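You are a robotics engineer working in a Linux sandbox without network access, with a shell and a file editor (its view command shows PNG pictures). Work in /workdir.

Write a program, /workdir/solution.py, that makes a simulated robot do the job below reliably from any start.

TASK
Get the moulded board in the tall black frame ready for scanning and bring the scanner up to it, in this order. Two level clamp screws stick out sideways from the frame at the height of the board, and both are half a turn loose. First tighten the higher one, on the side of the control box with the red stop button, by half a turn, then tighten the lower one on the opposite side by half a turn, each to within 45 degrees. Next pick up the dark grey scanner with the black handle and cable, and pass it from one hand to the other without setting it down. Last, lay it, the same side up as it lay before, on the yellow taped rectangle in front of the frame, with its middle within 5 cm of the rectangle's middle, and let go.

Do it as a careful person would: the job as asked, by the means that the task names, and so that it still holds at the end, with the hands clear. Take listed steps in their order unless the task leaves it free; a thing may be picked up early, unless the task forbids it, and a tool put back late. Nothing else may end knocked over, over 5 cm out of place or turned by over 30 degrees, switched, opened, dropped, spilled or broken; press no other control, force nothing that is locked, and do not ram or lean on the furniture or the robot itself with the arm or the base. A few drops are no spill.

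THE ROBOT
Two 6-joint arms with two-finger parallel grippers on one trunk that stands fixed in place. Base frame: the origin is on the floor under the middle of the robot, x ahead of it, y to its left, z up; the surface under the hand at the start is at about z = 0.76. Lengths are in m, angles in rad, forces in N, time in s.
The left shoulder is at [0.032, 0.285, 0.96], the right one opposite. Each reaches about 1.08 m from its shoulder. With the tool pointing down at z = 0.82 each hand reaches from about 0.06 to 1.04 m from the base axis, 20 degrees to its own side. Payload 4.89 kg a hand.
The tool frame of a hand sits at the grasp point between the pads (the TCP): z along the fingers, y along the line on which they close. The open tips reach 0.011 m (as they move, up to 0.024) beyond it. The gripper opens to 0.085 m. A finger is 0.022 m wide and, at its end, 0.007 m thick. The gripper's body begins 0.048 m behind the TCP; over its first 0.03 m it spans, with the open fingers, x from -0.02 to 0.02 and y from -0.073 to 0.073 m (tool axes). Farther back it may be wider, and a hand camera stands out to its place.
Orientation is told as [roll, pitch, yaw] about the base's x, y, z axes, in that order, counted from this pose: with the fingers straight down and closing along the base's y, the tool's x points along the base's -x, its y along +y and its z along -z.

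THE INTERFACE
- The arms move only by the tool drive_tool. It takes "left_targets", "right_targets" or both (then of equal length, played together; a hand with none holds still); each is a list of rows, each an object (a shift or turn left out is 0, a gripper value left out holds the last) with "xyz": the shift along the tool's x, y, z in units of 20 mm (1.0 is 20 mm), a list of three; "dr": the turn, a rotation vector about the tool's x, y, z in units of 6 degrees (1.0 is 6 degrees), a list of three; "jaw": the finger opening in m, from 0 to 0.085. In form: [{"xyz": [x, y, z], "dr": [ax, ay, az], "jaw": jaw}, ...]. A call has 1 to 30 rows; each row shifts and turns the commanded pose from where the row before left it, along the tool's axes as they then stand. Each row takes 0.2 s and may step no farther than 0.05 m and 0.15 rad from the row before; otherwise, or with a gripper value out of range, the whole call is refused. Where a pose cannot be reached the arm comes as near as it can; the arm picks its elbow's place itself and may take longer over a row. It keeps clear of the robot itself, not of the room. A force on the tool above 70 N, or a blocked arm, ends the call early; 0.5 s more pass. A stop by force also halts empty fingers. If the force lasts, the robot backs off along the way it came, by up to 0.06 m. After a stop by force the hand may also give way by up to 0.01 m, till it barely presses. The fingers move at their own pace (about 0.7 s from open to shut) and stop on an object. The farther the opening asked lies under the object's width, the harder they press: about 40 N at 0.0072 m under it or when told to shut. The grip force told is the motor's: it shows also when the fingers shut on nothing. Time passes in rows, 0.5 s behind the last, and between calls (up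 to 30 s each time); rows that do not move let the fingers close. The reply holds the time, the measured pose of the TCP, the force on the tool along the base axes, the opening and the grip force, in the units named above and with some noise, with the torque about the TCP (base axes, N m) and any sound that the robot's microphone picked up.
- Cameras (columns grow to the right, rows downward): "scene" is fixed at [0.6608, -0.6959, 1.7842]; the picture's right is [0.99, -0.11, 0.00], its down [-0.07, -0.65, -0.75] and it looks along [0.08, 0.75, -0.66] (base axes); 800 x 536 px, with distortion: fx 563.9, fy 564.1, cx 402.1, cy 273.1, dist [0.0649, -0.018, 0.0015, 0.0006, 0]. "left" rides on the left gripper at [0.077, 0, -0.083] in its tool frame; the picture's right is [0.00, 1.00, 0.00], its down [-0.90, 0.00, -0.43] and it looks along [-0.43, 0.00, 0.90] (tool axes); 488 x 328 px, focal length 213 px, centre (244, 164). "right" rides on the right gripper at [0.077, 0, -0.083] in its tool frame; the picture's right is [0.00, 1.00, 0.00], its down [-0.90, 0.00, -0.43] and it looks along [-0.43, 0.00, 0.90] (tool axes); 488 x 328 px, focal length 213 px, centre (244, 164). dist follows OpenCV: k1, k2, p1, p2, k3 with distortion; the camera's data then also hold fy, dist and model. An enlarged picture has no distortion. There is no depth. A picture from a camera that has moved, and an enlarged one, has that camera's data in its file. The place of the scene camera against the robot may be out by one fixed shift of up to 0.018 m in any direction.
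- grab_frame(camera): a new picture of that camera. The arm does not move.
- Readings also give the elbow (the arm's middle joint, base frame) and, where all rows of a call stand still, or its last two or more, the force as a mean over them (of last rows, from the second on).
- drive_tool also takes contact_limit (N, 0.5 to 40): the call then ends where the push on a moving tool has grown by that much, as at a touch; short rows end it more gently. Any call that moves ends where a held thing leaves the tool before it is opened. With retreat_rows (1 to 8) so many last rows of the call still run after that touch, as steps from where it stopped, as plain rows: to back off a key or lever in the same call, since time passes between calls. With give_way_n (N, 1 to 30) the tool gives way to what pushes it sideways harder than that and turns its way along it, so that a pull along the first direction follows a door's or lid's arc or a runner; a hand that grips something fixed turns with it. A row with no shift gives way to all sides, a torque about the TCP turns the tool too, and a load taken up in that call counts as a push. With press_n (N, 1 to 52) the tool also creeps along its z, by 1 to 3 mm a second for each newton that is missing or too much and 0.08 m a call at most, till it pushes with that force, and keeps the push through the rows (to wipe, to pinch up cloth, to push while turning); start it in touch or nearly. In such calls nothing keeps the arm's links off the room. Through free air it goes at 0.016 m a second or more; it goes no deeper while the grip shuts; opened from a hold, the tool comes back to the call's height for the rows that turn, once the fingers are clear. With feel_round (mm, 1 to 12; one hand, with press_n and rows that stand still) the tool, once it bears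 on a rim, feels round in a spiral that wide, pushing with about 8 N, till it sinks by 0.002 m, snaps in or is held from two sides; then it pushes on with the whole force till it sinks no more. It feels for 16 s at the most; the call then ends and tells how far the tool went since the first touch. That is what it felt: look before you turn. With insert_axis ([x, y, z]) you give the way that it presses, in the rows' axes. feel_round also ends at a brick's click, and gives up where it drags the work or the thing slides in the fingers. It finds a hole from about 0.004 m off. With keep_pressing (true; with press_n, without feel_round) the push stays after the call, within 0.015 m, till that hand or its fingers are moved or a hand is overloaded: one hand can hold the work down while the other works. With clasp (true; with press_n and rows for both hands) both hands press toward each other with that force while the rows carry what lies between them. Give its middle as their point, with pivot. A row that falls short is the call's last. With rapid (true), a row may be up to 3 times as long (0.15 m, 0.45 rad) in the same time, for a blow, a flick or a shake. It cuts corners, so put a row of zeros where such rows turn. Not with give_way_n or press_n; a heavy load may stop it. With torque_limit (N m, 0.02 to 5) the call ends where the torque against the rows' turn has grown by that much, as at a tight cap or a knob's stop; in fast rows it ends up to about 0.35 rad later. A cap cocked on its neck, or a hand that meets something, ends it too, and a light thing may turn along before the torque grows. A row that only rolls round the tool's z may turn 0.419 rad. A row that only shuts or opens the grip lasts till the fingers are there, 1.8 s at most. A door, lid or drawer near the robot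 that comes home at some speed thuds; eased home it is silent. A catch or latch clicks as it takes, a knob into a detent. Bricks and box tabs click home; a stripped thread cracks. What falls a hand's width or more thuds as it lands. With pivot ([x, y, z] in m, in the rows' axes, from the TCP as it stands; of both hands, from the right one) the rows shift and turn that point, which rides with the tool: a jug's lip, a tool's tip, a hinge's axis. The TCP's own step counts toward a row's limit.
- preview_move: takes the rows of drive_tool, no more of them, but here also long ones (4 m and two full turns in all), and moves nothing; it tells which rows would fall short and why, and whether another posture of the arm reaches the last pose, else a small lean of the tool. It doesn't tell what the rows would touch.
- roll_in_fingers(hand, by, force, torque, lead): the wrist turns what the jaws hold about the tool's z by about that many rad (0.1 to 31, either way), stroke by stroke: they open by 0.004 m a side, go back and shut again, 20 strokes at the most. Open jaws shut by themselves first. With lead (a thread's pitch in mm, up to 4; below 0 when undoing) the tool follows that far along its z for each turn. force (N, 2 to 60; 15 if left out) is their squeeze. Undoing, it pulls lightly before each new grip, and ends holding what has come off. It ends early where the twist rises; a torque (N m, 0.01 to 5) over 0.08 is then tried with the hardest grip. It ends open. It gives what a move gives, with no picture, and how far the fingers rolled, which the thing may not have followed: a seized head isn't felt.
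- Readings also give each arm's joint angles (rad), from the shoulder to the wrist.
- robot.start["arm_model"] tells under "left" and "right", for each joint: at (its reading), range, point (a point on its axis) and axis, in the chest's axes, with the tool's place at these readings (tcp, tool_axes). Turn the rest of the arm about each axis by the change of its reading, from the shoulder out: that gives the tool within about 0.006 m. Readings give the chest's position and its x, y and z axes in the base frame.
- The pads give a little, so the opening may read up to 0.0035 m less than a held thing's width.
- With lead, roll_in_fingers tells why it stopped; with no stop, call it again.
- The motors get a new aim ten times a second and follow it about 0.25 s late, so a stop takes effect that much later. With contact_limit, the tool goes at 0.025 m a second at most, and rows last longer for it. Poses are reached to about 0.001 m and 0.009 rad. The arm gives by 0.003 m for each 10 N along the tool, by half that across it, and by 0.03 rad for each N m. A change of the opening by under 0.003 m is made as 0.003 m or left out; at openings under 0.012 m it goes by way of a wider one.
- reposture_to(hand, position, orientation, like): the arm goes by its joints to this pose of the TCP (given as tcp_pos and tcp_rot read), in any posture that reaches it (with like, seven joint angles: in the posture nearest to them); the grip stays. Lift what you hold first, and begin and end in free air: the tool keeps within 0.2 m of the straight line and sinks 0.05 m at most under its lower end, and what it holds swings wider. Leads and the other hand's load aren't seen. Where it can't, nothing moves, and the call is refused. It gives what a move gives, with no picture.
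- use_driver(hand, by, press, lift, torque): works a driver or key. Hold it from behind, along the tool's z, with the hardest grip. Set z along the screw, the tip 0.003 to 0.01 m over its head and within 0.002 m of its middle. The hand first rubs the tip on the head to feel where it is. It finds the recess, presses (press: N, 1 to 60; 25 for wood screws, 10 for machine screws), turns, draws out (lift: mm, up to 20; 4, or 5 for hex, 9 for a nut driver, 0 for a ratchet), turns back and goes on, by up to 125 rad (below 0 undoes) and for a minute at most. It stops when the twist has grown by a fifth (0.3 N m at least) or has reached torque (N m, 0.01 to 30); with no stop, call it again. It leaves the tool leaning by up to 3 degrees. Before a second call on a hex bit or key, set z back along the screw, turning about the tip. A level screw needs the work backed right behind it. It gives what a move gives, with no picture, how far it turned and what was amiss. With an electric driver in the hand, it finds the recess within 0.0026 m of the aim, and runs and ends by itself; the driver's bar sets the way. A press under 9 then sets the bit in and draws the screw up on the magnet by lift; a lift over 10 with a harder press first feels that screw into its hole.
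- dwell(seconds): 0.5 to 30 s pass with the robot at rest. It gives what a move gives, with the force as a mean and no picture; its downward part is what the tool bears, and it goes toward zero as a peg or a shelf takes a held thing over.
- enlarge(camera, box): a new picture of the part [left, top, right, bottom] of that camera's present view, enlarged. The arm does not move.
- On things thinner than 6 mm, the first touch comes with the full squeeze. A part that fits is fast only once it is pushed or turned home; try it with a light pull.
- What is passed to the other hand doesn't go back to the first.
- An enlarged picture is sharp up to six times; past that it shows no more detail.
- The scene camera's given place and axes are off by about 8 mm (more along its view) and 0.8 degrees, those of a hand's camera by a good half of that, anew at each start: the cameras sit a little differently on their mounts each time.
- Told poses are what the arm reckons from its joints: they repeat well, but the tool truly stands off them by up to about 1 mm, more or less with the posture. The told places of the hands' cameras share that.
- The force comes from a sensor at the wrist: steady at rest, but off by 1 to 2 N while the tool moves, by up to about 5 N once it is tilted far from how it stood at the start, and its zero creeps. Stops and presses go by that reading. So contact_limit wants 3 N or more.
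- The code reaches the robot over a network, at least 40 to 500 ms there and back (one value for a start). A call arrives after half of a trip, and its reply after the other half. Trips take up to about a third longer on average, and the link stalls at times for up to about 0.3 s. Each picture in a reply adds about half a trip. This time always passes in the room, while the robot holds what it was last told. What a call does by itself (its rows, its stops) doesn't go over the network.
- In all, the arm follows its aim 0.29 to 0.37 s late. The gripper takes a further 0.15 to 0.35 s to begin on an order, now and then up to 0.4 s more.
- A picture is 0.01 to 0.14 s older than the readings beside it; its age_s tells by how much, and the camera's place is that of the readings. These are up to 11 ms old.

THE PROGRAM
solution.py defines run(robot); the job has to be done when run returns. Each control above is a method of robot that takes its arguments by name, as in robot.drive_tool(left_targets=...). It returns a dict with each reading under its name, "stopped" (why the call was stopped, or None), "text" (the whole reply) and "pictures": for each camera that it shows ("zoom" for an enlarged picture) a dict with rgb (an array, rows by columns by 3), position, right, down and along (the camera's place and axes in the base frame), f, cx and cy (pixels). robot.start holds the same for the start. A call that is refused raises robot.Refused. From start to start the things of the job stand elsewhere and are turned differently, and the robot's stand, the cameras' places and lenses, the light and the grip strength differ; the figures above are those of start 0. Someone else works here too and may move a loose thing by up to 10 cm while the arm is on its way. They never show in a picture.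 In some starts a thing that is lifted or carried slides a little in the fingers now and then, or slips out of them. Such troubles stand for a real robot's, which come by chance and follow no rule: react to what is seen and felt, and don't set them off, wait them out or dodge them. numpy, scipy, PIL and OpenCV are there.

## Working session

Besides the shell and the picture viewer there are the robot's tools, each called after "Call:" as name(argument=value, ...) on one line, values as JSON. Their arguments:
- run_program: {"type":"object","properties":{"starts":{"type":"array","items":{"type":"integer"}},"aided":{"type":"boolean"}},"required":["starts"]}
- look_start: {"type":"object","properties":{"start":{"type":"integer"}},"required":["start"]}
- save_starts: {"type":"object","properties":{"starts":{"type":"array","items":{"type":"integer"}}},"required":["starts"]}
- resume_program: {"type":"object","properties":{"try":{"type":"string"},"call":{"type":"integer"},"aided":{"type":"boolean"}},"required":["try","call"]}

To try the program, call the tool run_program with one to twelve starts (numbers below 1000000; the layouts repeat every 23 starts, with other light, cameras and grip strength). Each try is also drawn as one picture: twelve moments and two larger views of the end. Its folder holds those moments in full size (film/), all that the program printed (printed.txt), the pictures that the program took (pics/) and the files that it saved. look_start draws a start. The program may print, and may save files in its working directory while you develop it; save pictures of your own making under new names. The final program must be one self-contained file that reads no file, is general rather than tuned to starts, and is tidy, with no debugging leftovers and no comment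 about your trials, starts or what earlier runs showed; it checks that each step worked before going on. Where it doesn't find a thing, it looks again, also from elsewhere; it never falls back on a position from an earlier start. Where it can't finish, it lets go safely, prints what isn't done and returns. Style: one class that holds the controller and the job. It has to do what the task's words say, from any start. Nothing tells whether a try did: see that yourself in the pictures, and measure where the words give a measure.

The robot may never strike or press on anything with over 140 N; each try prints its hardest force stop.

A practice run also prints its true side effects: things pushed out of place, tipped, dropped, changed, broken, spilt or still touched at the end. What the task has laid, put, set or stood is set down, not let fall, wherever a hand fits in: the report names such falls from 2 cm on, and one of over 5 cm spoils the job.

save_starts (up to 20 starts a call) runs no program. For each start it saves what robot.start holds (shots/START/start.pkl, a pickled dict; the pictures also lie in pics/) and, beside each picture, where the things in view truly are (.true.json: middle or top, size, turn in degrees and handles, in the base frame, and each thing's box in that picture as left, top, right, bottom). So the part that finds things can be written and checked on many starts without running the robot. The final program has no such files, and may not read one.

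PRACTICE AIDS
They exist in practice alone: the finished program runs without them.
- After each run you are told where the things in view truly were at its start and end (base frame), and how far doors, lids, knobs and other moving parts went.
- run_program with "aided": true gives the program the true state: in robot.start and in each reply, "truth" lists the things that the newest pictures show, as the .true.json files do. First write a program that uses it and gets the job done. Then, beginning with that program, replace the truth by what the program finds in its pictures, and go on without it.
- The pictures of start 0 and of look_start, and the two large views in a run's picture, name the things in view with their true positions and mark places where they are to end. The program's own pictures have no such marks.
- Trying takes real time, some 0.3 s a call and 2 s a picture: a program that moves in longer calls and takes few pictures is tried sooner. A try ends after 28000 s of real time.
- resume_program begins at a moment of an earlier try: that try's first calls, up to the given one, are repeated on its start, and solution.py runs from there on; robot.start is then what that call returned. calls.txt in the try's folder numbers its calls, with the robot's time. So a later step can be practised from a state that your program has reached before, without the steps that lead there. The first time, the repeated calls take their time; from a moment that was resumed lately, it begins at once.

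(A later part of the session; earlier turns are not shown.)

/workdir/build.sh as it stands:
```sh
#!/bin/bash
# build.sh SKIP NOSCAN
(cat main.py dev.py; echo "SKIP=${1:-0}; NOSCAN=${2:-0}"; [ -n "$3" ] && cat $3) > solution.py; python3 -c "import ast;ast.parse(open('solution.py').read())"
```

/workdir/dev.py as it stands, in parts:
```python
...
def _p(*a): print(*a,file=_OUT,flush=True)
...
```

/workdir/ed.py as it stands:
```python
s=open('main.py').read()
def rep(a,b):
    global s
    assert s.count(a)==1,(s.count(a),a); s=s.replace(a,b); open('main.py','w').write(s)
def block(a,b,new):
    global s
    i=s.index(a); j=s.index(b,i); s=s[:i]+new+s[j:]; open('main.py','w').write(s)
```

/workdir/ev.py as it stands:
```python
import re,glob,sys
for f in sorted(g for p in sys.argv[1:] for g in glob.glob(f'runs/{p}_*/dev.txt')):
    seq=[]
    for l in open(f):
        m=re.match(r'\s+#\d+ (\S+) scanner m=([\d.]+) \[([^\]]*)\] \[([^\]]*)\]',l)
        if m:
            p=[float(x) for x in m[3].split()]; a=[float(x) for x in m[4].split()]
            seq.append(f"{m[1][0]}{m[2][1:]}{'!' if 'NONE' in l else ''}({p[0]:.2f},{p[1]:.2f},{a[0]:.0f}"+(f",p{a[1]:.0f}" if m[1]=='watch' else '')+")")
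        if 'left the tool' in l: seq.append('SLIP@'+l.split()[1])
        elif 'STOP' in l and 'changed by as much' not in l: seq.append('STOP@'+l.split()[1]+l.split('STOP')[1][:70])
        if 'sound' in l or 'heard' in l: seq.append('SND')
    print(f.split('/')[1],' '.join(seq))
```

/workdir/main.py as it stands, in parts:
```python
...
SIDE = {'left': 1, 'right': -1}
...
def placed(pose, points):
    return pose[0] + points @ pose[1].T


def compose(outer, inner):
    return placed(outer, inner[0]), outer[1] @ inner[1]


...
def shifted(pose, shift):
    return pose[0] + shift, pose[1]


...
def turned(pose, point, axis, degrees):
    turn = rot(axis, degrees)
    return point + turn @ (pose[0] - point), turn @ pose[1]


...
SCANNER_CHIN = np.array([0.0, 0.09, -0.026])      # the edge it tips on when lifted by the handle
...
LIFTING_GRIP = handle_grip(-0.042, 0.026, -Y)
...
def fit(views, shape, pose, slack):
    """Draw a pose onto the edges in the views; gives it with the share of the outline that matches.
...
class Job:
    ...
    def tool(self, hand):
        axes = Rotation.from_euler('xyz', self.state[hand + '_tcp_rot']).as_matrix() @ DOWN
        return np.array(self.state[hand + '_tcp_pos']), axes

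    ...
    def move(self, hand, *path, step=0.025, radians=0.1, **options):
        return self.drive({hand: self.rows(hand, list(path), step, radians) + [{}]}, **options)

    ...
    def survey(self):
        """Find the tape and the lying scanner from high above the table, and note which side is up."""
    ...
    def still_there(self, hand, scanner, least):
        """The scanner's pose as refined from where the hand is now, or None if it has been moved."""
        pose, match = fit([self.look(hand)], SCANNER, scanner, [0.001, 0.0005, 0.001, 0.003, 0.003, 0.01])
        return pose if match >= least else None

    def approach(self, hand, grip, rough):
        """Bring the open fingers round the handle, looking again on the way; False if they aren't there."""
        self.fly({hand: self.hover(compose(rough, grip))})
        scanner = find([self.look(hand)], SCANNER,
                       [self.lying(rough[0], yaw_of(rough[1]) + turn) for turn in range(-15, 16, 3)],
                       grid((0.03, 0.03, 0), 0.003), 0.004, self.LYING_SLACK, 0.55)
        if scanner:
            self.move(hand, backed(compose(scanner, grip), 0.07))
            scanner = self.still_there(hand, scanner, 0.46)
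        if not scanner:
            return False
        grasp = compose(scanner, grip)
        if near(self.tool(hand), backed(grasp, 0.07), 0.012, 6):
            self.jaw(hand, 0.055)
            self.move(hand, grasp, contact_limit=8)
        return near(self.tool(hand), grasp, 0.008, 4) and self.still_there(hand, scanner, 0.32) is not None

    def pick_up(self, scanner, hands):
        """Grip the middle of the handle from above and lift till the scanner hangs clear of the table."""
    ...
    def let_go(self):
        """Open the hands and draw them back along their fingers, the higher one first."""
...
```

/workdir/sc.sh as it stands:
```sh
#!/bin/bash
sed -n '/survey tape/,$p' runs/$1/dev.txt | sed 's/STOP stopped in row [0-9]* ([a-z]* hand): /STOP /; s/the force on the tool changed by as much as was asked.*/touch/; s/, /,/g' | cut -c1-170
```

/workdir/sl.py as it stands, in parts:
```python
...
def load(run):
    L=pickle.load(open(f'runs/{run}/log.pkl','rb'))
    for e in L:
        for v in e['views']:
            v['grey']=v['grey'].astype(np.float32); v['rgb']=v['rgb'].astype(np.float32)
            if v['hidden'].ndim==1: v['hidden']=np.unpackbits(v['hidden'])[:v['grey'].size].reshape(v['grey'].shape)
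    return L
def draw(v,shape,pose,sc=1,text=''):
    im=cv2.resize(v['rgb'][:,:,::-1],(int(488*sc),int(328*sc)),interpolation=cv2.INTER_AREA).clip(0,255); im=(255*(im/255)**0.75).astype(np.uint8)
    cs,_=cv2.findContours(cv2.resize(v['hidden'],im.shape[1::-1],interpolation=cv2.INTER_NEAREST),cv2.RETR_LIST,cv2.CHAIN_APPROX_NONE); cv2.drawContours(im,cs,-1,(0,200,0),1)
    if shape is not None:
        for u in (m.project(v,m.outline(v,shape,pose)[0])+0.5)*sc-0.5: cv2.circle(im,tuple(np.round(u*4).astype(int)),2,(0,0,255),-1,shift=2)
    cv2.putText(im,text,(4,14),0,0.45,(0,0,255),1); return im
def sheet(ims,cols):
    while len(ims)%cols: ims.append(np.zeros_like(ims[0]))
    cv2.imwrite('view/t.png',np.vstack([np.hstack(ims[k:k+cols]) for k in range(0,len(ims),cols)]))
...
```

Call:
run_program(starts=[38,55,50,51,68,59,60,48], aided=true)

```text
start 38: the program ran to its end; ended at 123 s after 64 calls; force stops 0; side effects: none; picture: runs/021_start38/film.png
truly, at the start (base frame, m): upper clamp screw middle [1.066, 0.232, 1.168], turned to 180.0 degrees (shut 0.0, open 720.0); lower clamp screw middle [1.066, -0.24, 1.121], turned to 180.0 degrees (shut 0.0, open 720.0); scanner tool head middle [0.828, -0.063, 0.792], turned 60.0 degrees; taped scan spot top [0.795, 0.02, 0.76], turned -90.0 degrees
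truly, at the end (base frame, m): upper clamp screw middle [1.066, 0.232, 1.168], turned to 180.0 degrees (shut 0.0, open 720.0); lower clamp screw middle [1.066, -0.24, 1.121], turned to 180.0 degrees (shut 0.0, open 720.0); scanner tool head middle [0.774, 0.019, 0.792], turned -75.0 degrees; taped scan spot top [0.795, 0.02, 0.76], turned -90.0 degrees
truly, parts that move: upper clamp screw turns from 0 (shut) to 720 (open) degrees: 180 at the start, 180 to 180 on the way, 180 at the end; lower clamp screw turns from 0 (shut) to 720 (open) degrees: 180 at the start, 180 to 180 on the way, 180 at the end; power switch turns from -13 (shut) to 13 (open) degrees: 13 at the start, 13 to 13 on the way, 13 at the end; save button slides from 0 (shut) to 3 (open) mm: -0 at the start, -0 to -0 on the way, -0 at the end; calibrate button slides from 0 (shut) to 3 (open) mm: -0 at the start, -0 to -0 on the way, -0 at the end; scan button slides from 0 (shut) to 3 (open) mm: -0 at the start, -0 to -0 on the way, -0 at the end; target frame turns from 0 (shut) to 270 (open) degrees: 0 at the start, 0 to 0 on the way, 0 at the end; lower clamp pad slides from 0 (shut) to 2 (open) mm: 0.6 at the start, 0.6 to 0.6 on the way, 0.6 at the end
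Done: both screws are tightened and the scanner lies on the tape.

start 55: the program ran to its end; ended at 264 s after 125 calls; force stops 0; side effects: none; picture: runs/021_start55/film.png
truly, at the start (base frame, m): upper clamp screw middle [1.066, 0.182, 1.168], turned to 180.0 degrees (shut 0.0, open 720.0); lower clamp screw middle [1.065, -0.29, 1.121], turned to 180.0 degrees (shut 0.0, open 720.0); scanner tool head middle [0.824, -0.135, 0.792], turned 131.0 degrees; taped scan spot top [0.795, -0.03, 0.76], turned -90.0 degrees
truly, at the end (base frame, m): upper clamp screw middle [1.066, 0.182, 1.168], turned to 180.0 degrees (shut 0.0, open 720.0); lower clamp screw middle [1.065, -0.29, 1.121], turned to 180.0 degrees (shut 0.0, open 720.0); scanner tool head middle [0.775, -0.031, 0.792], turned -76.0 degrees; taped scan spot top [0.795, -0.03, 0.76], turned -90.0 degrees
truly, parts that move: upper clamp screw turns from 0 (shut) to 720 (open) degrees: 180 at the start, 180 to 180 on the way, 180 at the end; lower clamp screw turns from 0 (shut) to 720 (open) degrees: 180 at the start, 180 to 180 on the way, 180 at the end; power switch turns from -13 (shut) to 13 (open) degrees: 13 at the start, 13 to 13 on the way, 13 at the end; save button slides from 0 (shut) to 3 (open) mm: -0 at the start, -0 to -0 on the way, -0 at the end; calibrate button slides from 0 (shut) to 3 (open) mm: -0 at the start, -0 to -0 on the way, -0 at the end; new scan button slides from 0 (shut) to 3 (open) mm: -0 at the start, -0 to -0 on the way, -0 at the end; target frame turns from 0 (shut) to 270 (open) degrees: 0 at the start, 0 to 0 on the way, 0 at the end; lower clamp pad slides from 0 (shut) to 2 (open) mm: 0.6 at the start, 0.6 to 0.6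 on the way, 0.6 at the end
Done: both screws are tightened and the scanner lies on the tape.

start 50: the program ran to its end; ended at 153 s after 69 calls; force stops 0; side effects: none; picture: runs/021_start50/film.png
truly, at the start (base frame, m): upper clamp screw middle [1.066, 0.232, 1.168], turned to 180.0 degrees (shut 0.0, open 720.0); lower clamp screw middle [1.065, -0.24, 1.121], turned to 180.0 degrees (shut 0.0, open 720.0); scanner tool head middle [0.558, 0.02, 0.792], turned 88.0 degrees; taped scan spot top [0.795, 0.02, 0.76], turned -90.0 degrees
truly, at the end (base frame, m): upper clamp screw middle [1.066, 0.232, 1.168], turned to 180.0 degrees (shut 0.0, open 720.0); lower clamp screw middle [1.065, -0.24, 1.121], turned to 180.0 degrees (shut 0.0, open 720.0); scanner tool head middle [0.776, 0.017, 0.792], turned -75.0 degrees; taped scan spot top [0.795, 0.02, 0.76], turned -90.0 degrees
truly, parts that move: upper clamp screw turns from 0 (shut) to 720 (open) degrees: 180 at the start, 180 to 180 on the way, 180 at the end; lower clamp screw turns from 0 (shut) to 720 (open) degrees: 180 at the start, 180 to 180 on the way, 180 at the end; scan button slides from 0 (shut) to 3 (open) mm: -0 at the start, -0 to -0 on the way, -0 at the end; power switch turns from -13 (shut) to 13 (open) degrees: 13 at the start, 13 to 13 on the way, 13 at the end; save button slides from 0 (shut) to 3 (open) mm: -0 at the start, -0 to -0 on the way, -0 at the end; calibrate button slides from 0 (shut) to 3 (open) mm: -0 at the start, -0 to -0 on the way, -0 at the end; target frame turns from 0 (shut) to 270 (open) degrees: 0 at the start, 0 to 0 on the way, 0 at the end; lower clamp pad slides from 0 (shut) to 2 (open) mm: 0.6 at the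 start, 0.6 to 0.6 on the way, 0.6 at the end
Done: both screws are tightened and the scanner lies on the tape.

start 51: the program ran to its end; ended at 130 s after 64 calls; force stops 0; side effects: none; picture: runs/021_start51/film.png
truly, at the start (base frame, m): upper clamp screw middle [1.066, 0.232, 1.168], turned to 180.0 degrees (shut 0.0, open 720.0); lower clamp screw middle [1.065, -0.24, 1.121], turned to 180.0 degrees (shut 0.0, open 720.0); scanner tool head middle [0.578, 0.02, 0.792], turned 105.0 degrees; taped scan spot top [0.795, 0.02, 0.76], turned -90.0 degrees
truly, at the end (base frame, m): upper clamp screw middle [1.066, 0.232, 1.168], turned to 180.0 degrees (shut 0.0, open 720.0); lower clamp screw middle [1.065, -0.24, 1.121], turned to 180.0 degrees (shut 0.0, open 720.0); scanner tool head middle [0.781, 0.03, 0.792], turned -105.0 degrees; taped scan spot top [0.795, 0.02, 0.76], turned -90.0 degrees
truly, parts that move: upper clamp screw turns from 0 (shut) to 720 (open) degrees: 180 at the start, 180 to 180 on the way, 180 at the end; lower clamp screw turns from 0 (shut) to 720 (open) degrees: 180 at the start, 180 to 180 on the way, 180 at the end; power switch turns from -13 (shut) to 13 (open) degrees: 13 at the start, 13 to 13 on the way, 13 at the end; save button slides from 0 (shut) to 3 (open) mm: -0 at the start, -0 to -0 on the way, -0 at the end; calibrate button slides from 0 (shut) to 3 (open) mm: -0 at the start, -0 to -0 on the way, -0 at the end; scan button slides from 0 (shut) to 3 (open) mm: -0 at the start, -0 to -0 on the way, -0 at the end; lower clamp pad slides from 0 (shut) to 2 (open) mm: 0.6 at the start, 0.6 to 0.6 on the way, 0.6 at the end; target frame turns from 0 (shut) to 270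 (open) degrees: 0 at the start, 0 to 0 on the way, 0 at the end
Done: both screws are tightened and the scanner lies on the tape.

start 68: the program ran to its end; ended at 132 s after 64 calls; force stops 0; side effects: none; picture: runs/021_start68/film.png
truly, at the start (base frame, m): upper clamp screw middle [1.066, 0.182, 1.168], turned to 180.0 degrees (shut 0.0, open 720.0); lower clamp screw middle [1.065, -0.29, 1.121], turned to 180.0 degrees (shut 0.0, open 720.0); scanner tool head middle [0.717, -0.069, 0.792], turned 80.0 degrees; taped scan spot top [0.795, -0.03, 0.76], turned -90.0 degrees
truly, at the end (base frame, m): upper clamp screw middle [1.066, 0.182, 1.168], turned to 180.0 degrees (shut 0.0, open 720.0); lower clamp screw middle [1.065, -0.29, 1.121], turned to 180.0 degrees (shut 0.0, open 720.0); scanner tool head middle [0.777, -0.031, 0.792], turned -75.0 degrees; taped scan spot top [0.795, -0.03, 0.76], turned -90.0 degrees
truly, parts that move: upper clamp screw turns from 0 (shut) to 720 (open) degrees: 180 at the start, 180 to 180 on the way, 180 at the end; lower clamp screw turns from 0 (shut) to 720 (open) degrees: 180 at the start, 180 to 180 on the way, 180 at the end; power switch turns from -13 (shut) to 13 (open) degrees: 13 at the start, 13 to 13 on the way, 13 at the end; save button slides from 0 (shut) to 3 (open) mm: -0 at the start, -0 to -0 on the way, -0 at the end; calibrate button slides from 0 (shut) to 3 (open) mm: -0 at the start, -0 to -0 on the way, -0 at the end; new scan button slides from 0 (shut) to 3 (open) mm: -0 at the start, -0 to -0 on the way, -0 at the end; target frame turns from 0 (shut) to 270 (open) degrees: 0 at the start, 0 to 0 on the way, 0 at the end; long clamp pad slides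 from 0 (shut) to 2 (open) mm: 0 at the start, 0 to 0 on the way, 0 at the end
Done: both screws are tightened and the scanner lies on the tape.

start 59: the program ran to its end; ended at 138 s after 64 calls; force stops 0; side effects: none; picture: runs/021_start59/film.png
truly, at the start (base frame, m): upper clamp screw middle [1.066, 0.232, 1.168], turned to 180.0 degrees (shut 0.0, open 720.0); lower clamp screw middle [1.065, -0.24, 1.121], turned to 180.0 degrees (shut 0.0, open 720.0); scanner tool head middle [0.771, -0.048, 0.792], turned 9.0 degrees; taped scan spot top [0.795, 0.02, 0.76], turned -90.0 degrees
truly, at the end (base frame, m): upper clamp screw middle [1.066, 0.232, 1.168], turned to 180.0 degrees (shut 0.0, open 720.0); lower clamp screw middle [1.065, -0.24, 1.121], turned to 180.0 degrees (shut 0.0, open 720.0); scanner tool head middle [0.775, 0.024, 0.792], turned -73.0 degrees; taped scan spot top [0.795, 0.02, 0.76], turned -90.0 degrees
truly, parts that move: upper clamp screw turns from 0 (shut) to 720 (open) degrees: 180 at the start, 180 to 180 on the way, 180 at the end; lower clamp screw turns from 0 (shut) to 720 (open) degrees: 180 at the start, 180 to 180 on the way, 180 at the end; power switch turns from -13 (shut) to 13 (open) degrees: 13 at the start, 13 to 13 on the way, 13 at the end; save button slides from 0 (shut) to 3 (open) mm: -0 at the start, -0 to -0 on the way, -0 at the end; calibrate button slides from 0 (shut) to 3 (open) mm: -0 at the start, -0 to -0 on the way, -0 at the end; lower clamp pad slides from 0 (shut) to 2 (open) mm: 0.6 at the start, 0.6 to 0.6 on the way, 0.6 at the end; target frame turns from 0 (shut) to 270 (open) degrees: 0 at the start, 0 to 0 on the way, 0 at the end; long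 clamp pad slides from 0 (shut) to 2 (open) mm: 0 at the start, 0 to 0 on the way, 0 at the end
Done: both screws are tightened and the scanner lies on the tape.

start 60: the program ran to its end; ended at 150 s after 77 calls; force stops 0; side effects: none; picture: runs/021_start60/film.png
truly, at the start (base frame, m): upper clamp screw middle [1.066, 0.232, 1.168], turned to 180.0 degrees (shut 0.0, open 720.0); lower clamp screw middle [1.066, -0.24, 1.121], turned to 180.0 degrees (shut 0.0, open 720.0); scanner tool head middle [0.437, -0.023, 0.792], turned -77.0 degrees; taped scan spot top [0.795, 0.02, 0.76], turned -90.0 degrees
truly, at the end (base frame, m): upper clamp screw middle [1.066, 0.232, 1.168], turned to 180.0 degrees (shut 0.0, open 720.0); scanner tool head middle [0.778, 0.03, 0.792], turned -72.0 degrees; taped scan spot top [0.795, 0.02, 0.76], turned -90.0 degrees
truly, parts that move: upper clamp screw turns from 0 (shut) to 720 (open) degrees: 180 at the start, 180 to 180 on the way, 180 at the end; lower clamp screw turns from 0 (shut) to 720 (open) degrees: 180 at the start, 180 to 180 on the way, 180 at the end; scan button slides from 0 (shut) to 3 (open) mm: -0 at the start, -0 to -0 on the way, -0 at the end; power switch turns from -13 (shut) to 13 (open) degrees: 13 at the start, 13 to 13 on the way, 13 at the end; save button slides from 0 (shut) to 3 (open) mm: -0 at the start, -0 to -0 on the way, -0 at the end; calibrate button slides from 0 (shut) to 3 (open) mm: -0 at the start, -0 to -0 on the way, -0 at the end; target frame turns from 0 (shut) to 270 (open) degrees: 0 at the start, 0 to 0 on the way, 0 at the end; upper clamp pad slides from 0 (shut) to 2 (open) mm: 0.6 at the start, 0.6 to 0.6 on the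 way, 0.6 at the end
Done: both screws are tightened and the scanner lies on the tape.

start 48: the program ran to its end; ended at 225 s after 118 calls; force stops 0; side effects: none; picture: runs/021_start48/film.png
truly, at the start (base frame, m): upper clamp screw middle [1.066, 0.232, 1.168], turned to 180.0 degrees (shut 0.0, open 720.0); lower clamp screw middle [1.065, -0.24, 1.121], turned to 180.0 degrees (shut 0.0, open 720.0); scanner tool head middle [0.682, 0.025, 0.792], turned 6.0 degrees; taped scan spot top [0.795, 0.02, 0.76], turned -90.0 degrees
truly, at the end (base frame, m): upper clamp screw middle [1.066, 0.232, 1.168], turned to 180.0 degrees (shut 0.0, open 720.0); lower clamp screw middle [1.065, -0.24, 1.121], turned to 180.0 degrees (shut 0.0, open 720.0); scanner tool head middle [0.778, 0.026, 0.792], turned -74.0 degrees; taped scan spot top [0.795, 0.02, 0.76], turned -90.0 degrees
truly, parts that move: upper clamp screw turns from 0 (shut) to 720 (open) degrees: 180 at the start, 180 to 180 on the way, 180 at the end; lower clamp screw turns from 0 (shut) to 720 (open) degrees: 180 at the start, 180 to 180 on the way, 180 at the end; power switch turns from -13 (shut) to 13 (open) degrees: 13 at the start, 13 to 13 on the way, 13 at the end; save button slides from 0 (shut) to 3 (open) mm: -0 at the start, -0 to -0 on the way, -0 at the end; calibrate button slides from 0 (shut) to 3 (open) mm: -0 at the start, -0 to -0 on the way, -0 at the end; target frame turns from 0 (shut) to 270 (open) degrees: 0 at the start, 0 to 0 on the way, 0 at the end; long clamp pad slides from 0 (shut) to 2 (open) mm: 0 at the start, 0 to 0 on the way, 0 at the end; lower clamp pad slides from 0 (shut) to 2 (open) mm: 0.6 at the start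, 0.6 to 0.6 on the way, 0.6 at the end
Done: both screws are tightened and the scanner lies on the tape.
```

```bash
cd /workdir && python3 ev.py 021 | cut -c1-700; ./sc.sh 021_start55 | grep -v "let_go\|jaw<pick" | head -42 | cut -c1-140; grep -h preview runs/021_*/dev.txt | cut -c1-200
```

```text
021_start38 s.77(0.84,-0.05,60) a.89(0.83,-0.05,60) t.69(0.83,-0.05,60) t.79(0.83,-0.05,60) w.93(0.71,0.01,-76,p7) w.64(0.78,0.01,-75,p-2) s.83(0.78,0.00,-75)
021_start48 s.87(0.70,0.03,6) a.86(0.70,0.03,6) t.71(0.70,0.03,6) t.72(0.70,0.03,6) w.85(0.71,0.01,-75,p10) w.83(0.71,0.01,-76,p-7) s.90(0.71,0.02,-73) a.84(0.71,0.01,-73) t.69(0.71,0.01,-73) t.69(0.71,0.01,-73) SLIP@move<pick_up s.90(0.72,0.01,-68) a.87(0.72,0.01,-68) t.75(0.72,0.01,-68) t.64(0.72,0.01,-68) w.84(0.71,0.01,-75,p10) w.64(0.78,0.01,-78,p-7) s.80(0.78,0.01,-74)
021_start50 s.84(0.56,0.03,88) a.90(0.56,0.04,88) t.76(0.56,0.04,87) t.74(0.56,0.03,87) w.92(0.71,0.00,-75,p2) w.92(0.71,0.00,-75,p8) w.64(0.78,0.00,-76,p-2) s.83(0.78,-0.00,-76)
021_start51 s.87(0.58,0.03,104) a.92(0.57,0.03,105) t.75(0.57,0.03,104) t.73(0.57,0.03,104) w.83(0.70,0.02,-106,p8) w.64(0.78,0.01,-106,p-2) s.85(0.78,0.01,-106)
021_start55 s.85(0.81,-0.13,131) a.87(0.81,-0.12,131) t.69(0.81,-0.12,131) t.56(0.81,-0.12,131) SLIP@move<pick_up s.84(0.81,-0.13,131) a.91(0.81,-0.13,131) t.64(0.81,-0.13,131) t.29(0.81,-0.13,132) s.81(0.81,-0.13,131) a.89(0.81,-0.12,131) t.64(0.81,-0.13,131) t.38(0.81,-0.13,131) SLIP@move<pick_up s.82(0.81,-0.13,130) a.89(0.81,-0.12,130) t.62(0.81,-0.12,130) t.46(0.81,-0.12,130) w.94(0.71,-0.05,-76,p4) w.64(0.78,-0.04,-76,p-2) s.86(0.78,-0.05,-76)
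021_start59 s.71(0.79,-0.05,8) a.84(0.79,-0.04,9) t.70(0.79,-0.04,9) t.78(0.79,-0.05,9) w.74(0.71,0.01,-74,p9) w.66(0.78,0.00,-78,p-4) s.65(0.78,0.01,-73)
021_start60 s.88(0.44,-0.03,-77) a.24!(0.52,0.00,-75) s.87(0.44,-0.03,-77) a.89(0.44,-0.04,-77) t.72(0.44,-0.04,-77) t.84(0.44,-0.04,-77) w.77(0.71,0.01,-74,p10) w.62(0.78,0.01,-76,p-4) s.77(0.78,0.02,-72)
021_start68 s.80(0.72,-0.06,81) a.87(0.72,-0.05,81) t.69(0.72,-0.05,81) t.70(0.72,-0.05,81) w.75(0.71,-0.04,-75,p10) w.66(0.78,-0.05,-78,p-5) s.79(0.78,-0.05,-74)
  #7 survey tape m=0.87 [ 0.7955 -0.0342  0.7577] [-0.1  0.   0. ]  3.1s 
  #8 survey scanner m=0.85 [ 0.8117 -0.1278  0.7914] [130.6  -1.7  -0.2]  4.4s ([0.824,-0.135,0.792],131.0,0)
  #9 approach scanner m=0.87 [ 0.813  -0.1236  0.7894] [130.8  -2.1  -0.3]  0.1s ([0.824,-0.135,0.792],131.0,0)
40 move<approach r p=[0.8427,-0.0977,0.8574] F=[0.2,-0.1,-0.1] w=0.0851 g=0.1  
  #10 there scanner m=0.69 [ 0.8133 -0.1242  0.7897] [130.8  -2.   -0.3]
43 jaw<approach r p=[0.8426,-0.0977,0.8576] F=[-0.1,0.1,-0.1] w=0.0552 g=0.1  
46 move<approach r p=[0.8452,-0.0974,0.7885] F=[0.5,-0.3,0.3] w=0.0552 g=0.1  
  #11 there scanner m=0.56 [ 0.8139 -0.1243  0.7899] [130.9  -2.   -0.3]
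52 move<pick_up r p=[0.8034,-0.133,0.8707] F=[0.7,0.1,-0.1] w=0.0121 g=1.4 STOP the held thing left the tool; the commanded pose is now the 
  #12 survey scanner m=0.84 [ 0.8103 -0.1287  0.7926] [130.8  -2.1  -0.3]  4.9s ([0.823,-0.136,0.794],131.0,1)
  #13 approach scanner m=0.91 [ 0.811  -0.1252  0.7885] [131.   -1.7  -0.3]  0.1s ([0.823,-0.136,0.794],131.0,1)
86 move<approach r p=[0.8425,-0.0999,0.857] F=[0.3,0.1,-0.1] w=0.0851 g=0.0  
  #14 there scanner m=0.64 [ 0.8108 -0.1256  0.7886] [131.1  -1.8  -0.3]
88 jaw<approach r p=[0.8424,-0.0998,0.857] F=[0.5,0.4,-0.1] w=0.0552 g=0.1  
92 move<approach r p=[0.8425,-0.0977,0.7864] F=[0.2,-0.2,0.3] w=0.0552 g=0.1  
  #15 there scanner m=0.29 [ 0.811  -0.1264  0.7914] [131.5  -1.9  -0.3]
  #16 survey scanner m=0.81 [ 0.8103 -0.1286  0.7927] [130.8  -2.   -0.3]  5.3s ([0.823,-0.136,0.794],131.0,1)
  #17 approach scanner m=0.89 [ 0.8109 -0.125   0.7888] [131.1  -2.   -0.3]  0.1s ([0.823,-0.136,0.794],131.0,1)
125 move<approach r p=[0.8413,-0.0992,0.8574] F=[0.3,-0.1,0.5] w=0.0851 g=0.1  
  #18 there scanner m=0.64 [ 0.8107 -0.1255  0.789 ] [131.   -2.1  -0.3]
127 jaw<approach r p=[0.8412,-0.0992,0.8575] F=[0.6,-0.3,0.4] w=0.0552 g=0.0  
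131 move<approach r p=[0.8422,-0.0978,0.7877] F=[0.4,0.1,0.4] w=0.0552 g=0.0  
  #19 there scanner m=0.38 [ 0.8111 -0.1261  0.7916] [131.1  -2.2  -0.3]
138 move<pick_up r p=[0.7988,-0.1364,0.8829] F=[0.6,-0.2,-0.4] w=0.0 g=34.0 STOP the held thing left the tool; the commanded pose is now the
  #20 survey scanner m=0.82 [ 0.8116 -0.1267  0.7932] [129.5  -2.1  -0.2]  5.1s ([0.824,-0.134,0.795],130.0,2)
  #21 approach scanner m=0.89 [ 0.8125 -0.1229  0.789 ] [129.8  -2.1  -0.3]  0.1s ([0.824,-0.134,0.795],130.0,2)
171 move<approach r p=[0.8436,-0.0984,0.858] F=[0.7,-0.1,0.3] w=0.0851 g=0.0  
  #22 there scanner m=0.62 [ 0.8128 -0.1232  0.7893] [129.8  -2.2  -0.3]
174 jaw<approach r p=[0.8435,-0.0984,0.8582] F=[0.7,-0.2,0.5] w=0.0552 g=0.0  
178 move<approach r p=[0.8455,-0.0959,0.788] F=[0.0,-0.5,0.1] w=0.0552 g=0.1  
  #23 there scanner m=0.46 [ 0.8133 -0.1241  0.7927] [130.3  -2.4  -0.3]
184 move<pick_up r p=[0.8017,-0.1336,0.8919] F=[0.5,0.3,-10.5] w=0.0317 g=42.0  
191 move<carry r p=[0.6403,-0.0168,0.8931] F=[1.0,-0.6,-10.8] w=0.0317 g=41.6  
199 move<carry r p=[0.6663,-0.0557,0.8665] F=[0.9,3.1,-8.2] w=0.0317 g=41.7  
201 move<carry r p=[0.6694,-0.0558,0.8443] F=[1.4,3.6,-8.4] w=0.0317 g=42.1  
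  #24 watch scanner m=0.94 [ 0.707  -0.0462  0.8476] [-75.9   4.1   2.1]  0.3s ([0.702,-0.031,0.851],-75.0,7)
210 jaw<hand_over l p=[0.6682,0.0211,0.9967] F=[-0.5,0.0,-0.9] w=0.0524 g=0.0  
212 move<hand_over l p=[0.6948,-0.0215,0.9065] F=[-1.0,0.4,-1.0] w=0.0524 g=0.1  
215 move<hand_over l p=[0.7039,-0.0446,0.8514] F=[-0.7,0.0,-0.5] w=0.0524 g=0.0  
217 jaw<hand_over l p=[0.7041,-0.0445,0.8512] F=[-0.8,0.5,-0.6] w=0.0385 g=0.0  
219 move<hand_over l p=[0.7071,-0.0442,0.8507] F=[-3.4,-0.3,-1.4] w=0.0385 g=0.0 STOP touch
221 jaw<hand_over l p=[0.7071,-0.0437,0.851] F=[-3.8,-1.2,-0.5] w=0.0317 g=42.1  
```

```bash
cd /workdir && python3 - <<'E'
from ed import *
rep("self.still_there(hand, scanner, 0.32)","self.still_there(hand, scanner, 0.22)")
E
grep -h -B1 "left the tool" runs/0{17,18,20,21}_*/dev.txt | cut -c1-110
cat > extra.py <<'E'

def _bs(s):
    sc=s.survey()
    for k in range(7):
        ok=s.pick_up(sc,list(SIDE)); _p('LIFT',k,ok)
        if ok:
            h=s.holder; tool=s.tool(h); g=compose(sc,LIFTING_GRIP); ac=sc[1][:,0]
            arc=[(turned(g,placed(sc,SCANNER_CHIN),ac,-a)[0],tool[1]) for a in (45,30,15,2)]
            s.move(h,*arc,step=0.008)
        s.let_go(); sc=s.survey()
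Job.bring_scanner=_bs
E
./build.sh 1 0 extra.py
```

```text
179 jaw<pick_up l p=[0.4581, -0.0009, 0.7879] F=[0.4, 0.8, 0.6] w=0.0316 g=26.8  
183 move<pick_up l p=[0.5159, -0.0083, 0.8841] F=[0.2, 0.4, -1.4] w=0.0 g=21.9 STOP stopped in row 17 (left ha
--
185 jaw<pick_up l p=[0.4899, 0.0479, 0.7888] F=[-1.0, 0.7, 0.7] w=0.0316 g=43.2  
187 move<pick_up l p=[0.5084, 0.054, 0.8341] F=[-0.5, 0.2, 0.3] w=0.0 g=28.3 STOP stopped in row 8 (left hand)
--
201 jaw<pick_up r p=[0.6055, -0.0346, 0.7884] F=[0.0, 0.5, 1.9] w=0.0312 g=27.6  
203 move<pick_up r p=[0.6054, -0.06, 0.8413] F=[0.3, 0.5, -0.1] w=0.0 g=17.7 STOP stopped in row 9 (right hand
--
119 jaw<pick_up l p=[0.6692, 0.0018, 0.7881] F=[-0.7, -0.8, 1.2] w=0.0317 g=41.8  
123 move<pick_up l p=[0.7246, 0.0187, 0.8927] F=[-0.3, -0.2, -0.3] w=0.0 g=24.5 STOP stopped in row 19 (left h
--
49 jaw<pick_up r p=[0.8452, -0.0974, 0.7887] F=[1.0, -0.1, 0.1] w=0.0312 g=41.2  
52 move<pick_up r p=[0.8034, -0.133, 0.8707] F=[0.7, 0.1, -0.1] w=0.0121 g=1.4 STOP stopped in row 15 (right h
--
134 jaw<pick_up r p=[0.8423, -0.0979, 0.7874] F=[0.2, 0.1, 0.4] w=0.0317 g=42.0  
138 move<pick_up r p=[0.7988, -0.1364, 0.8829] F=[0.6, -0.2, -0.4] w=0.0 g=34.0 STOP stopped in row 17 (right 
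```

Call:
run_program(starts=[55,32,13,16], aided=true)

```text
start 55: the program ran to its end; ended at 385 s after 176 calls; force stops 0; side effects: none; picture: runs/022_start55/film.png
truly, at the start (base frame, m): upper clamp screw middle [1.066, 0.182, 1.168], turned to 180.0 degrees (shut 0.0, open 720.0); lower clamp screw middle [1.065, -0.29, 1.121], turned to 180.0 degrees (shut 0.0, open 720.0); scanner tool head middle [0.824, -0.135, 0.792], turned 131.0 degrees; taped scan spot top [0.795, -0.03, 0.76], turned -90.0 degrees
truly, at the end (base frame, m): upper clamp screw middle [1.066, 0.182, 1.168], turned to 180.0 degrees (shut 0.0, open 720.0); lower clamp screw middle [1.065, -0.29, 1.121], turned to 180.0 degrees (shut 0.0, open 720.0); scanner tool head middle [0.822, -0.149, 0.792], turned 128.0 degrees; taped scan spot top [0.795, -0.03, 0.76], turned -90.0 degrees
truly, parts that move: upper clamp screw turns from 0 (shut) to 720 (open) degrees: 180 at the start, 180 to 180 on the way, 180 at the end; lower clamp screw turns from 0 (shut) to 720 (open) degrees: 180 at the start, 180 to 180 on the way, 180 at the end; power switch turns from -13 (shut) to 13 (open) degrees: 13 at the start, 13 to 13 on the way, 13 at the end; save button slides from 0 (shut) to 3 (open) mm: -0 at the start, -0 to -0 on the way, -0 at the end; calibrate button slides from 0 (shut) to 3 (open) mm: -0 at the start, -0 to -0 on the way, -0 at the end; new scan button slides from 0 (shut) to 3 (open) mm: -0 at the start, -0 to -0 on the way, -0 at the end; target frame turns from 0 (shut) to 270 (open) degrees: 0 at the start, 0 to 0 on the way, 0 at the end; lower clamp pad slides from 0 (shut) to 2 (open) mm: 0.6 at the start, 0.6 to 0.6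 on the way, 0.6 at the end
Done: both screws are tightened and the scanner lies on the tape.

start 32: the program ran to its end; ended at 360 s after 176 calls; force stops 0; side effects: none; picture: runs/022_start32/film.png
truly, at the start (base frame, m): upper clamp screw middle [1.066, 0.182, 1.168], turned to 180.0 degrees (shut 0.0, open 720.0); lower clamp screw middle [1.065, -0.29, 1.121], turned to 180.0 degrees (shut 0.0, open 720.0); scanner tool head middle [0.824, -0.135, 0.792], turned 131.0 degrees; taped scan spot top [0.795, -0.03, 0.76], turned -90.0 degrees
truly, at the end (base frame, m): upper clamp screw middle [1.066, 0.182, 1.168], turned to 180.0 degrees (shut 0.0, open 720.0); lower clamp screw middle [1.065, -0.29, 1.121], turned to 180.0 degrees (shut 0.0, open 720.0); scanner tool head middle [0.847, -0.156, 0.795], turned 129.0 degrees; taped scan spot top [0.795, -0.03, 0.76], turned -90.0 degrees
truly, parts that move: upper clamp screw turns from 0 (shut) to 720 (open) degrees: 180 at the start, 180 to 180 on the way, 180 at the end; lower clamp screw turns from 0 (shut) to 720 (open) degrees: 180 at the start, 180 to 180 on the way, 180 at the end; scan button slides from 0 (shut) to 3 (open) mm: -0 at the start, -0 to -0 on the way, -0 at the end; power switch turns from -13 (shut) to 13 (open) degrees: 13 at the start, 13 to 13 on the way, 13 at the end; save button slides from 0 (shut) to 3 (open) mm: -0 at the start, -0 to -0 on the way, -0 at the end; calibrate button slides from 0 (shut) to 3 (open) mm: -0 at the start, -0 to -0 on the way, -0 at the end; new scan button slides from 0 (shut) to 3 (open) mm: -0 at the start, -0 to -0 on the way, -0 at the end; target frame turns from 0 (shut) to 270 (open) degrees: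 0 at the start, 0 to 0 on the way, 0 at the end
Done: both screws are tightened and the scanner lies on the tape.

start 13: the program ran to its end; ended at 372 s after 176 calls; force stops 0; side effects: none; picture: runs/022_start13/film.png
truly, at the start (base frame, m): upper clamp screw middle [1.066, 0.232, 1.168], turned to 180.0 degrees (shut 0.0, open 720.0); lower clamp screw middle [1.066, -0.24, 1.121], turned to 180.0 degrees (shut 0.0, open 720.0); scanner tool head middle [0.771, -0.048, 0.792], turned 9.0 degrees
truly, at the end (base frame, m): upper clamp screw middle [1.066, 0.232, 1.168], turned to 180.0 degrees (shut 0.0, open 720.0); lower clamp screw middle [1.066, -0.24, 1.121], turned to 180.0 degrees (shut 0.0, open 720.0); scanner tool head middle [0.758, -0.033, 0.792], turned 10.0 degrees
truly, parts that move: upper clamp screw turns from 0 (shut) to 720 (open) degrees: 180 at the start, 180 to 180 on the way, 180 at the end; lower clamp screw turns from 0 (shut) to 720 (open) degrees: 180 at the start, 180 to 180 on the way, 180 at the end; power switch turns from -13 (shut) to 13 (open) degrees: 13 at the start, 13 to 13 on the way, 13 at the end; save button slides from 0 (shut) to 3 (open) mm: -0 at the start, -0 to -0 on the way, -0 at the end; calibrate button slides from 0 (shut) to 3 (open) mm: -0 at the start, -0 to -0 on the way, -0 at the end; lower clamp pad slides from 0 (shut) to 2 (open) mm: 0.6 at the start, 0.6 to 0.6 on the way, 0.6 at the end; target frame turns from 0 (shut) to 270 (open) degrees: 0 at the start, 0 to 0 on the way, 0 at the end; long clamp pad slides from 0 (shut) to 2 (open) mm: 0 at the start, 0 to 0 on the way, 0 at the end
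Done: both screws are tightened and the scanner lies on the tape.

start 16: the program ran to its end; ended at 325 s after 175 calls; force stops 0; side effects: none; picture: runs/022_start16/film.png
truly, at the start (base frame, m): upper clamp screw middle [1.066, 0.232, 1.168], turned to 180.0 degrees (shut 0.0, open 720.0); lower clamp screw middle [1.066, -0.24, 1.121], turned to 180.0 degrees (shut 0.0, open 720.0); scanner tool head middle [0.525, 0.075, 0.792], turned -72.0 degrees; taped scan spot top [0.795, 0.02, 0.76], turned -90.0 degrees
truly, at the end (base frame, m): upper clamp screw middle [1.066, 0.232, 1.168], turned to 180.0 degrees (shut 0.0, open 720.0); lower clamp screw middle [1.066, -0.24, 1.121], turned to 180.0 degrees (shut 0.0, open 720.0); scanner tool head middle [0.535, 0.071, 0.792], turned -69.0 degrees; taped scan spot top [0.795, 0.02, 0.76], turned -90.0 degrees
truly, parts that move: upper clamp screw turns from 0 (shut) to 720 (open) degrees: 180 at the start, 180 to 180 on the way, 180 at the end; lower clamp screw turns from 0 (shut) to 720 (open) degrees: 180 at the start, 180 to 180 on the way, 180 at the end; scan button slides from 0 (shut) to 3 (open) mm: -0 at the start, -0 to -0 on the way, -0 at the end; power switch turns from -13 (shut) to 13 (open) degrees: 13 at the start, 13 to 13 on the way, 13 at the end; save button slides from 0 (shut) to 3 (open) mm: -0 at the start, -0 to -0 on the way, -0 at the end; calibrate button slides from 0 (shut) to 3 (open) mm: -0 at the start, -0 to -0 on the way, -0 at the end
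Done: both screws are tightened and the scanner lies on the tape.
```

```bash
cd /workdir && for r in runs/022_*; do echo $r $(grep LIFT $r/dev.txt | cut -c6- | tr '\n' ' ') "there:" $(grep "there" $r/dev.txt | sed 's/.*m=0\(...\).*/\1/' | tr '\n' ' '); grep "left the tool" $r/dev.txt | cut -c1-100; done
```

```text
runs/022_start13 0 True 1 True 2 True 3 True 4 True 5 True 6 True there: .66 .77 .67 .76 .67 .75 .67 .76 .65 .76 .66 .76 .66 .77
runs/022_start16 0 True 1 True 2 True 3 True 4 True 5 False 6 True there: .67 .72 .66 .77 .64 .73 .64 .74 .66 .76 .66 .75 .66 .73
265 move<pick_up l p=[0.5136, 0.0482, 0.8295] F=[1.5, 2.7, 7.9] w=0.0 g=32.7 STOP stopped in row 8 (
runs/022_start32 0 True 1 True 2 True 3 True 4 True 5 True 6 True there: .67 .56 .65 .46 .64 .49 .57 .36 .56 .43 .56 .26 .59 .35
runs/022_start55 0 True 1 True 2 True 3 True 4 True 5 True 6 True there: .69 .56 .69 .56 .69 .57 .70 .57 .70 .60 .70 .57 .68 .54
```

```bash
cd /workdir && cat > t13.py <<'E'
from sl import *
import glob
np.set_printoptions(precision=2,suppress=True,linewidth=200)
S=[]
for r in ['022_start32','021_start55','021_start38','021_start50','021_start60','022_start16']:
    L=load(r)
    for i,e in enumerate(L):
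        if e['who']=='approach' and i+2<len(L) and L[i+2]['who']=='there': S.append((r,i,L[i:i+3]))
S=S[:16]
for sl in ([0.001,0.0005,0.001,0.003,0.003,0.01],[0.002,0.0005,0.002,0.003,0.01,0.01],[0.002,0.0005,0.003,0.02,0.03,0.02]):
    good=[];bad=[]
    for r,i,E in S:
        p=E[0]['pose']; g=[];b=[]
        for e in E[1:]:
            q,mm=m.fit(e['views'],m.SCANNER,p,sl); g.append(mm); bb=[0]
            for d in ([0.012,0,0],[-0.012,0,0],[0,0.012,0],[0,-0.012,0]):
                q2,m2=m.fit(e['views'],m.SCANNER,m.shifted(p,p[1]@d),sl)
                if np.linalg.norm(q2[0]-q[0])>0.005: bb.append(m2)
            b.append(max(bb)); p=q
        good.append(g);bad.append(b)
    print(sl); print(np.array(good).T, np.max(bad,axis=0))
print([(r,i) for r,i,E in S][5])
r,i,E=S[5]; sheet([draw(e['views'][0],m.SCANNER,e['pose'],1.0) for e in E],3)
E
python3 t13.py
```

```text
[0.001, 0.0005, 0.001, 0.003, 0.003, 0.01]
[[0.67 0.65 0.65 0.58 0.56 0.56 0.59 0.69 0.64 0.64 0.63 0.69 0.76 0.72 0.67 0.66]
 [0.56 0.46 0.49 0.36 0.43 0.26 0.35 0.56 0.29 0.38 0.47 0.79 0.74 0.84 0.73 0.77]] [0.4  0.29]
[0.002, 0.0005, 0.002, 0.003, 0.01, 0.01]
[[0.67 0.65 0.64 0.59 0.56 0.56 0.58 0.69 0.63 0.65 0.62 0.7  0.76 0.72 0.67 0.67]
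 [0.56 0.53 0.52 0.49 0.51 0.36 0.47 0.56 0.38 0.48 0.58 0.79 0.74 0.84 0.73 0.77]] [0.46 0.32]
[0.002, 0.0005, 0.003, 0.02, 0.03, 0.02]
[[0.67 0.69 0.69 0.69 0.69 0.7  0.7  0.69 0.68 0.7  0.72 0.7  0.76 0.72 0.67 0.67]
 [0.57 0.58 0.59 0.57 0.58 0.57 0.65 0.56 0.53 0.55 0.65 0.79 0.75 0.84 0.73 0.77]] [0.49 0.33]
('022_start32', 29)
```

View /workdir/view/t.png

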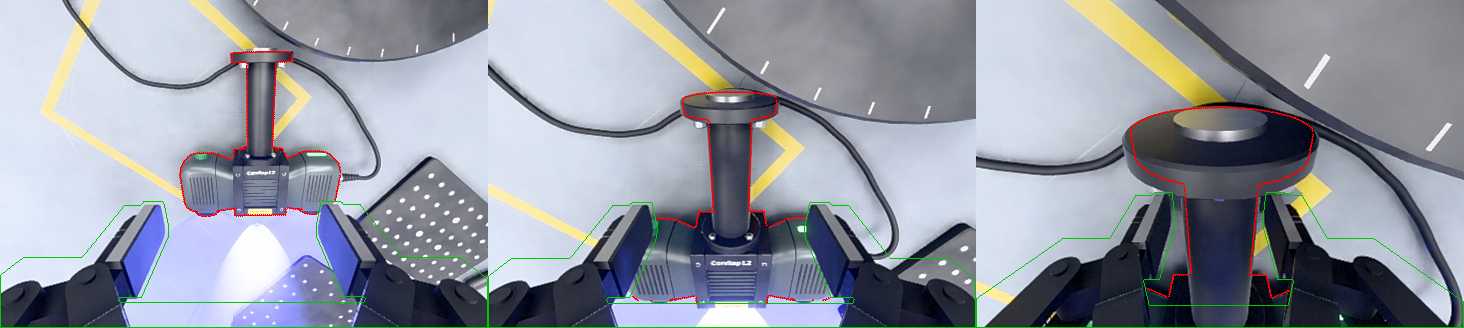

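```bash
cd /workdir && python3 - <<'E'
from ed import *
rep("self.still_there(hand, scanner, 0.22)","self.still_there(hand, scanner, 0.3)")
rep("self.still_there(hand, scanner, 0.46)","self.still_there(hand, scanner, 0.48)")
rep("[0.001, 0.0005, 0.001, 0.003, 0.003, 0.01]","[0.002, 0.0005, 0.003, 0.02, 0.03, 0.02]")
E
cat > t14.py <<'E'
from sl import *
import glob
np.set_printoptions(precision=2,suppress=True,linewidth=200)
R=[]
for r in sorted(glob.glob('runs/01[789]_*')+glob.glob('runs/02[01]_*')):
    L=[e for e in load(r.split('/')[1]) if e['who'] in('look_at_lying','approach','there')][:3]
    if len(L)<3 or L[0]['match']<0.5: continue
    p=L[0]['pose']; g=[]
    for e in L[1:]:
        q,mm=m.fit(e['views'],m.SCANNER,p,[0.002,0.0005,0.003,0.02,0.03,0.02]); g+=[mm,np.linalg.norm(q[0]-p[0])*1000,m.placed(q,m.LIFTING_GRIP[0])[2]*1000]; p=q
    R.append(g)
print(len(R),np.min(R,axis=0),np.max(R,axis=0))
E
python3 t14.py; sed -n '/^class Job/,/# ---.* moving/p' main.py;  sed -n '/# ---.* the scanner$/,/def watch/p' main.py; python3 -m pyflakes main.py; awk 'length>120{print FILENAME": "FNR}' main.py
```

```text
42 [  0.57   0.29 786.24   0.45   0.17 787.12] [  0.81   1.83 789.55   0.87   2.27 789.15]
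class Job:
    STROKE = 36             # the wrist's swing about a screw for each new grip
    MIDDLE_PITCH = 10       # the fingers point this far below level in the middle of that swing
    HEAD_AHEAD = 0.006      # the middle of the shut pads, beyond the TCP
    ROUND_HEAD = 0.035      # the opening between two strokes
    HOVER_REACH = 0.82      # how far ahead either hand can hover with its fingers down
    HANG = 38               # the scanner tips this far in the first hand before its flange bears on the palm
    PASS_PITCH = 10         # nose up at the handover, so that the body leans on the second hand's fingers
    PASS_ROLL = 27          # the second hand comes in this far round the handle, to clear the first
    LYING_SLACK = [0.01, 0.01, 0.004, 0.02, 0.02, 0.1]

    def __init__(self, robot):
        self.robot = robot
        self.state = robot.start
        self.mount = {hand: np.zeros(3) for hand in SIDE}     # corrections of the cameras' told places
        self.lens = {}              # each camera as it truly sits in its tool frame
        self.table = TABLE
        self.frame = None
        self.tape = None
        self.sides_up = []          # whether the scanner's label showed, at each survey
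        self.holder = None          # the hand that carries the scanner
        self.in_hand = None         # the scanner's pose in that hand's tool frame
        self.to_do = ['tighten the higher screw', 'tighten the lower screw',
                      'pass the scanner from hand to hand', 'lay the scanner on the tape']

    # ------------------------------------------------------------ moving
    # ------------------------------------------------------------ the scanner

    def lying(self, point, yaw):
        return compose((np.append(point[:2], self.table), rot(Z, yaw)), SCANNER_AT_REST)

    def scanner(self):
        return compose(self.tool(self.holder), self.in_hand)

    def holding(self):
        return self.holder is not None and self.grips(self.holder, HANDLE_WIDTH)

    def carry(self, *poses, step=0.015, **options):
        """Take the scanner through these poses of its own; False if that was stopped or it is lost."""
        path = [compose(pose, inverse(self.in_hand)) for pose in poses]
        return self.move(self.holder, *path, step=step, radians=0.07, **options) and self.holding()

    def goal(self, hand):
        """Where a hand lays the scanner: facing the frame, turned a little to suit that hand's wrist."""
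        yaw = yaw_of(self.frame[1]) - 90 + 15 * SIDE[hand]
        return self.lying(self.tape[0] - rot(Z, yaw) @ SCANNER_MIDDLE, yaw)

    def survey(self):
        """Find the tape and the lying scanner from high above the table, and note which side is up."""
        for y, height in ((0.17, 0.5), (0.28, 0.55), (0.14, 0.42)):
            views = [view for x in (0.47, 0.6) for view in self.look_with_both(x, y, height, DOWN)]
            self.tape = self.tape or find(
                [yellow_as_dark(view) for view in views], TAPE,
                [compose(self.frame, (-0.35 * X, rot(Z, yaw))) for yaw in range(-90, 90, 6)],
                grid((0.2, 0.25, 0), 0.008), 0.006, [0.01, 0.01, 0, 0, 0, 0.05], 0.45)
            if not self.tape:
                continue
            scanner = find(views, SCANNER, [self.lying(0.6 * X, yaw) for yaw in range(0, 360, 8)],
                           grid((0.36, 0.42, 0), 0.012), 0.009, self.LYING_SLACK, 0.45)
            if scanner:
                self.sides_up.append(any(label_shows(view, scanner) for view in views))
                return scanner
        raise RuntimeError('the scanner was not found lying on the table' if self.tape else 'the tape was not found')

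    def hover(self, grasp):
        """The pose above a grasp from which the hand's camera takes in the whole scanner."""
        x, y, z = grasp[0]
        return np.array([min(x, self.HOVER_REACH), y, z + 0.17]), grasp[1]

    def choose_grip(self, scanner, hands):
        """A hand that reaches the handle, and its grip: a little askew if the wrist needs that.

        The nearer hand is preferred, unless it would turn the scanner the long way and wind up its cable.
        """
        square = compose(scanner, LIFTING_GRIP)
        hands = sorted(hands, key=lambda hand: (abs(wrist_yaw(hand, square)) > 180, -SIDE[hand] * square[0][1]))
        for skew, hand in itertools.product((0, -9, 9), hands):
            grip = turned(LIFTING_GRIP, LIFTING_GRIP[0], Z, skew)
            grasp = compose(scanner, grip)
            if self.reaches(hand, self.hover(grasp), backed(grasp, 0.07), grasp):
                return hand, grip
        return hands[0], LIFTING_GRIP

    def still_there(self, hand, scanner, least):
        """The scanner's pose as refined from where the hand is now, or None if it has been moved."""
        pose, match = fit([self.look(hand)], SCANNER, scanner, [0.002, 0.0005, 0.003, 0.02, 0.03, 0.02])
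        return pose if match >= least else None

    def approach(self, hand, grip, rough):
        """Bring the open fingers round the handle, looking again on the way; False if they aren't there."""
        self.fly({hand: self.hover(compose(rough, grip))})
        scanner = find([self.look(hand)], SCANNER,
                       [self.lying(rough[0], yaw_of(rough[1]) + turn) for turn in range(-15, 16, 3)],
                       grid((0.03, 0.03, 0), 0.003), 0.004, self.LYING_SLACK, 0.55)
        if scanner:
            self.move(hand, backed(compose(scanner, grip), 0.07))
            scanner = self.still_there(hand, scanner, 0.48)
        if not scanner:
            return False
        grasp = compose(scanner, grip)
        if near(self.tool(hand), backed(grasp, 0.07), 0.012, 6):
            self.jaw(hand, 0.055)
            self.move(hand, grasp, contact_limit=8)
        return near(self.tool(hand), grasp, 0.008, 4) and self.still_there(hand, scanner, 0.3) is not None

    def pick_up(self, scanner, hands):
        """Grip the middle of the handle from above and lift till the scanner hangs clear of the table."""
        self.fly({hand: self.parked(hand) for hand in SIDE})
        hand, grip = self.choose_grip(scanner, hands)
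        if not self.approach(hand, grip, scanner):
            return False
        self.jaw(hand, 0.0)
        if not self.grips(hand, HANDLE_WIDTH):
            return False
        tool = self.tool(hand)
        scanner = compose(tool, inverse(LIFTING_GRIP))
        across = scanner[1][:, 0]
        self.holder, self.in_hand = hand, compose(inverse(tool), turned(scanner, tool[0], across, -self.HANG))
        arc = [(turned(tool, placed(scanner, SCANNER_CHIN), across, -angle)[0], tool[1]) for angle in (15, 30, 45)]
        return self.move(hand, *arc, shifted(arc[-1], 0.02 * Z), step=0.008) and self.holding()

    def watch(self):
main.py: 445
python3.13: No module named pyflakes
```

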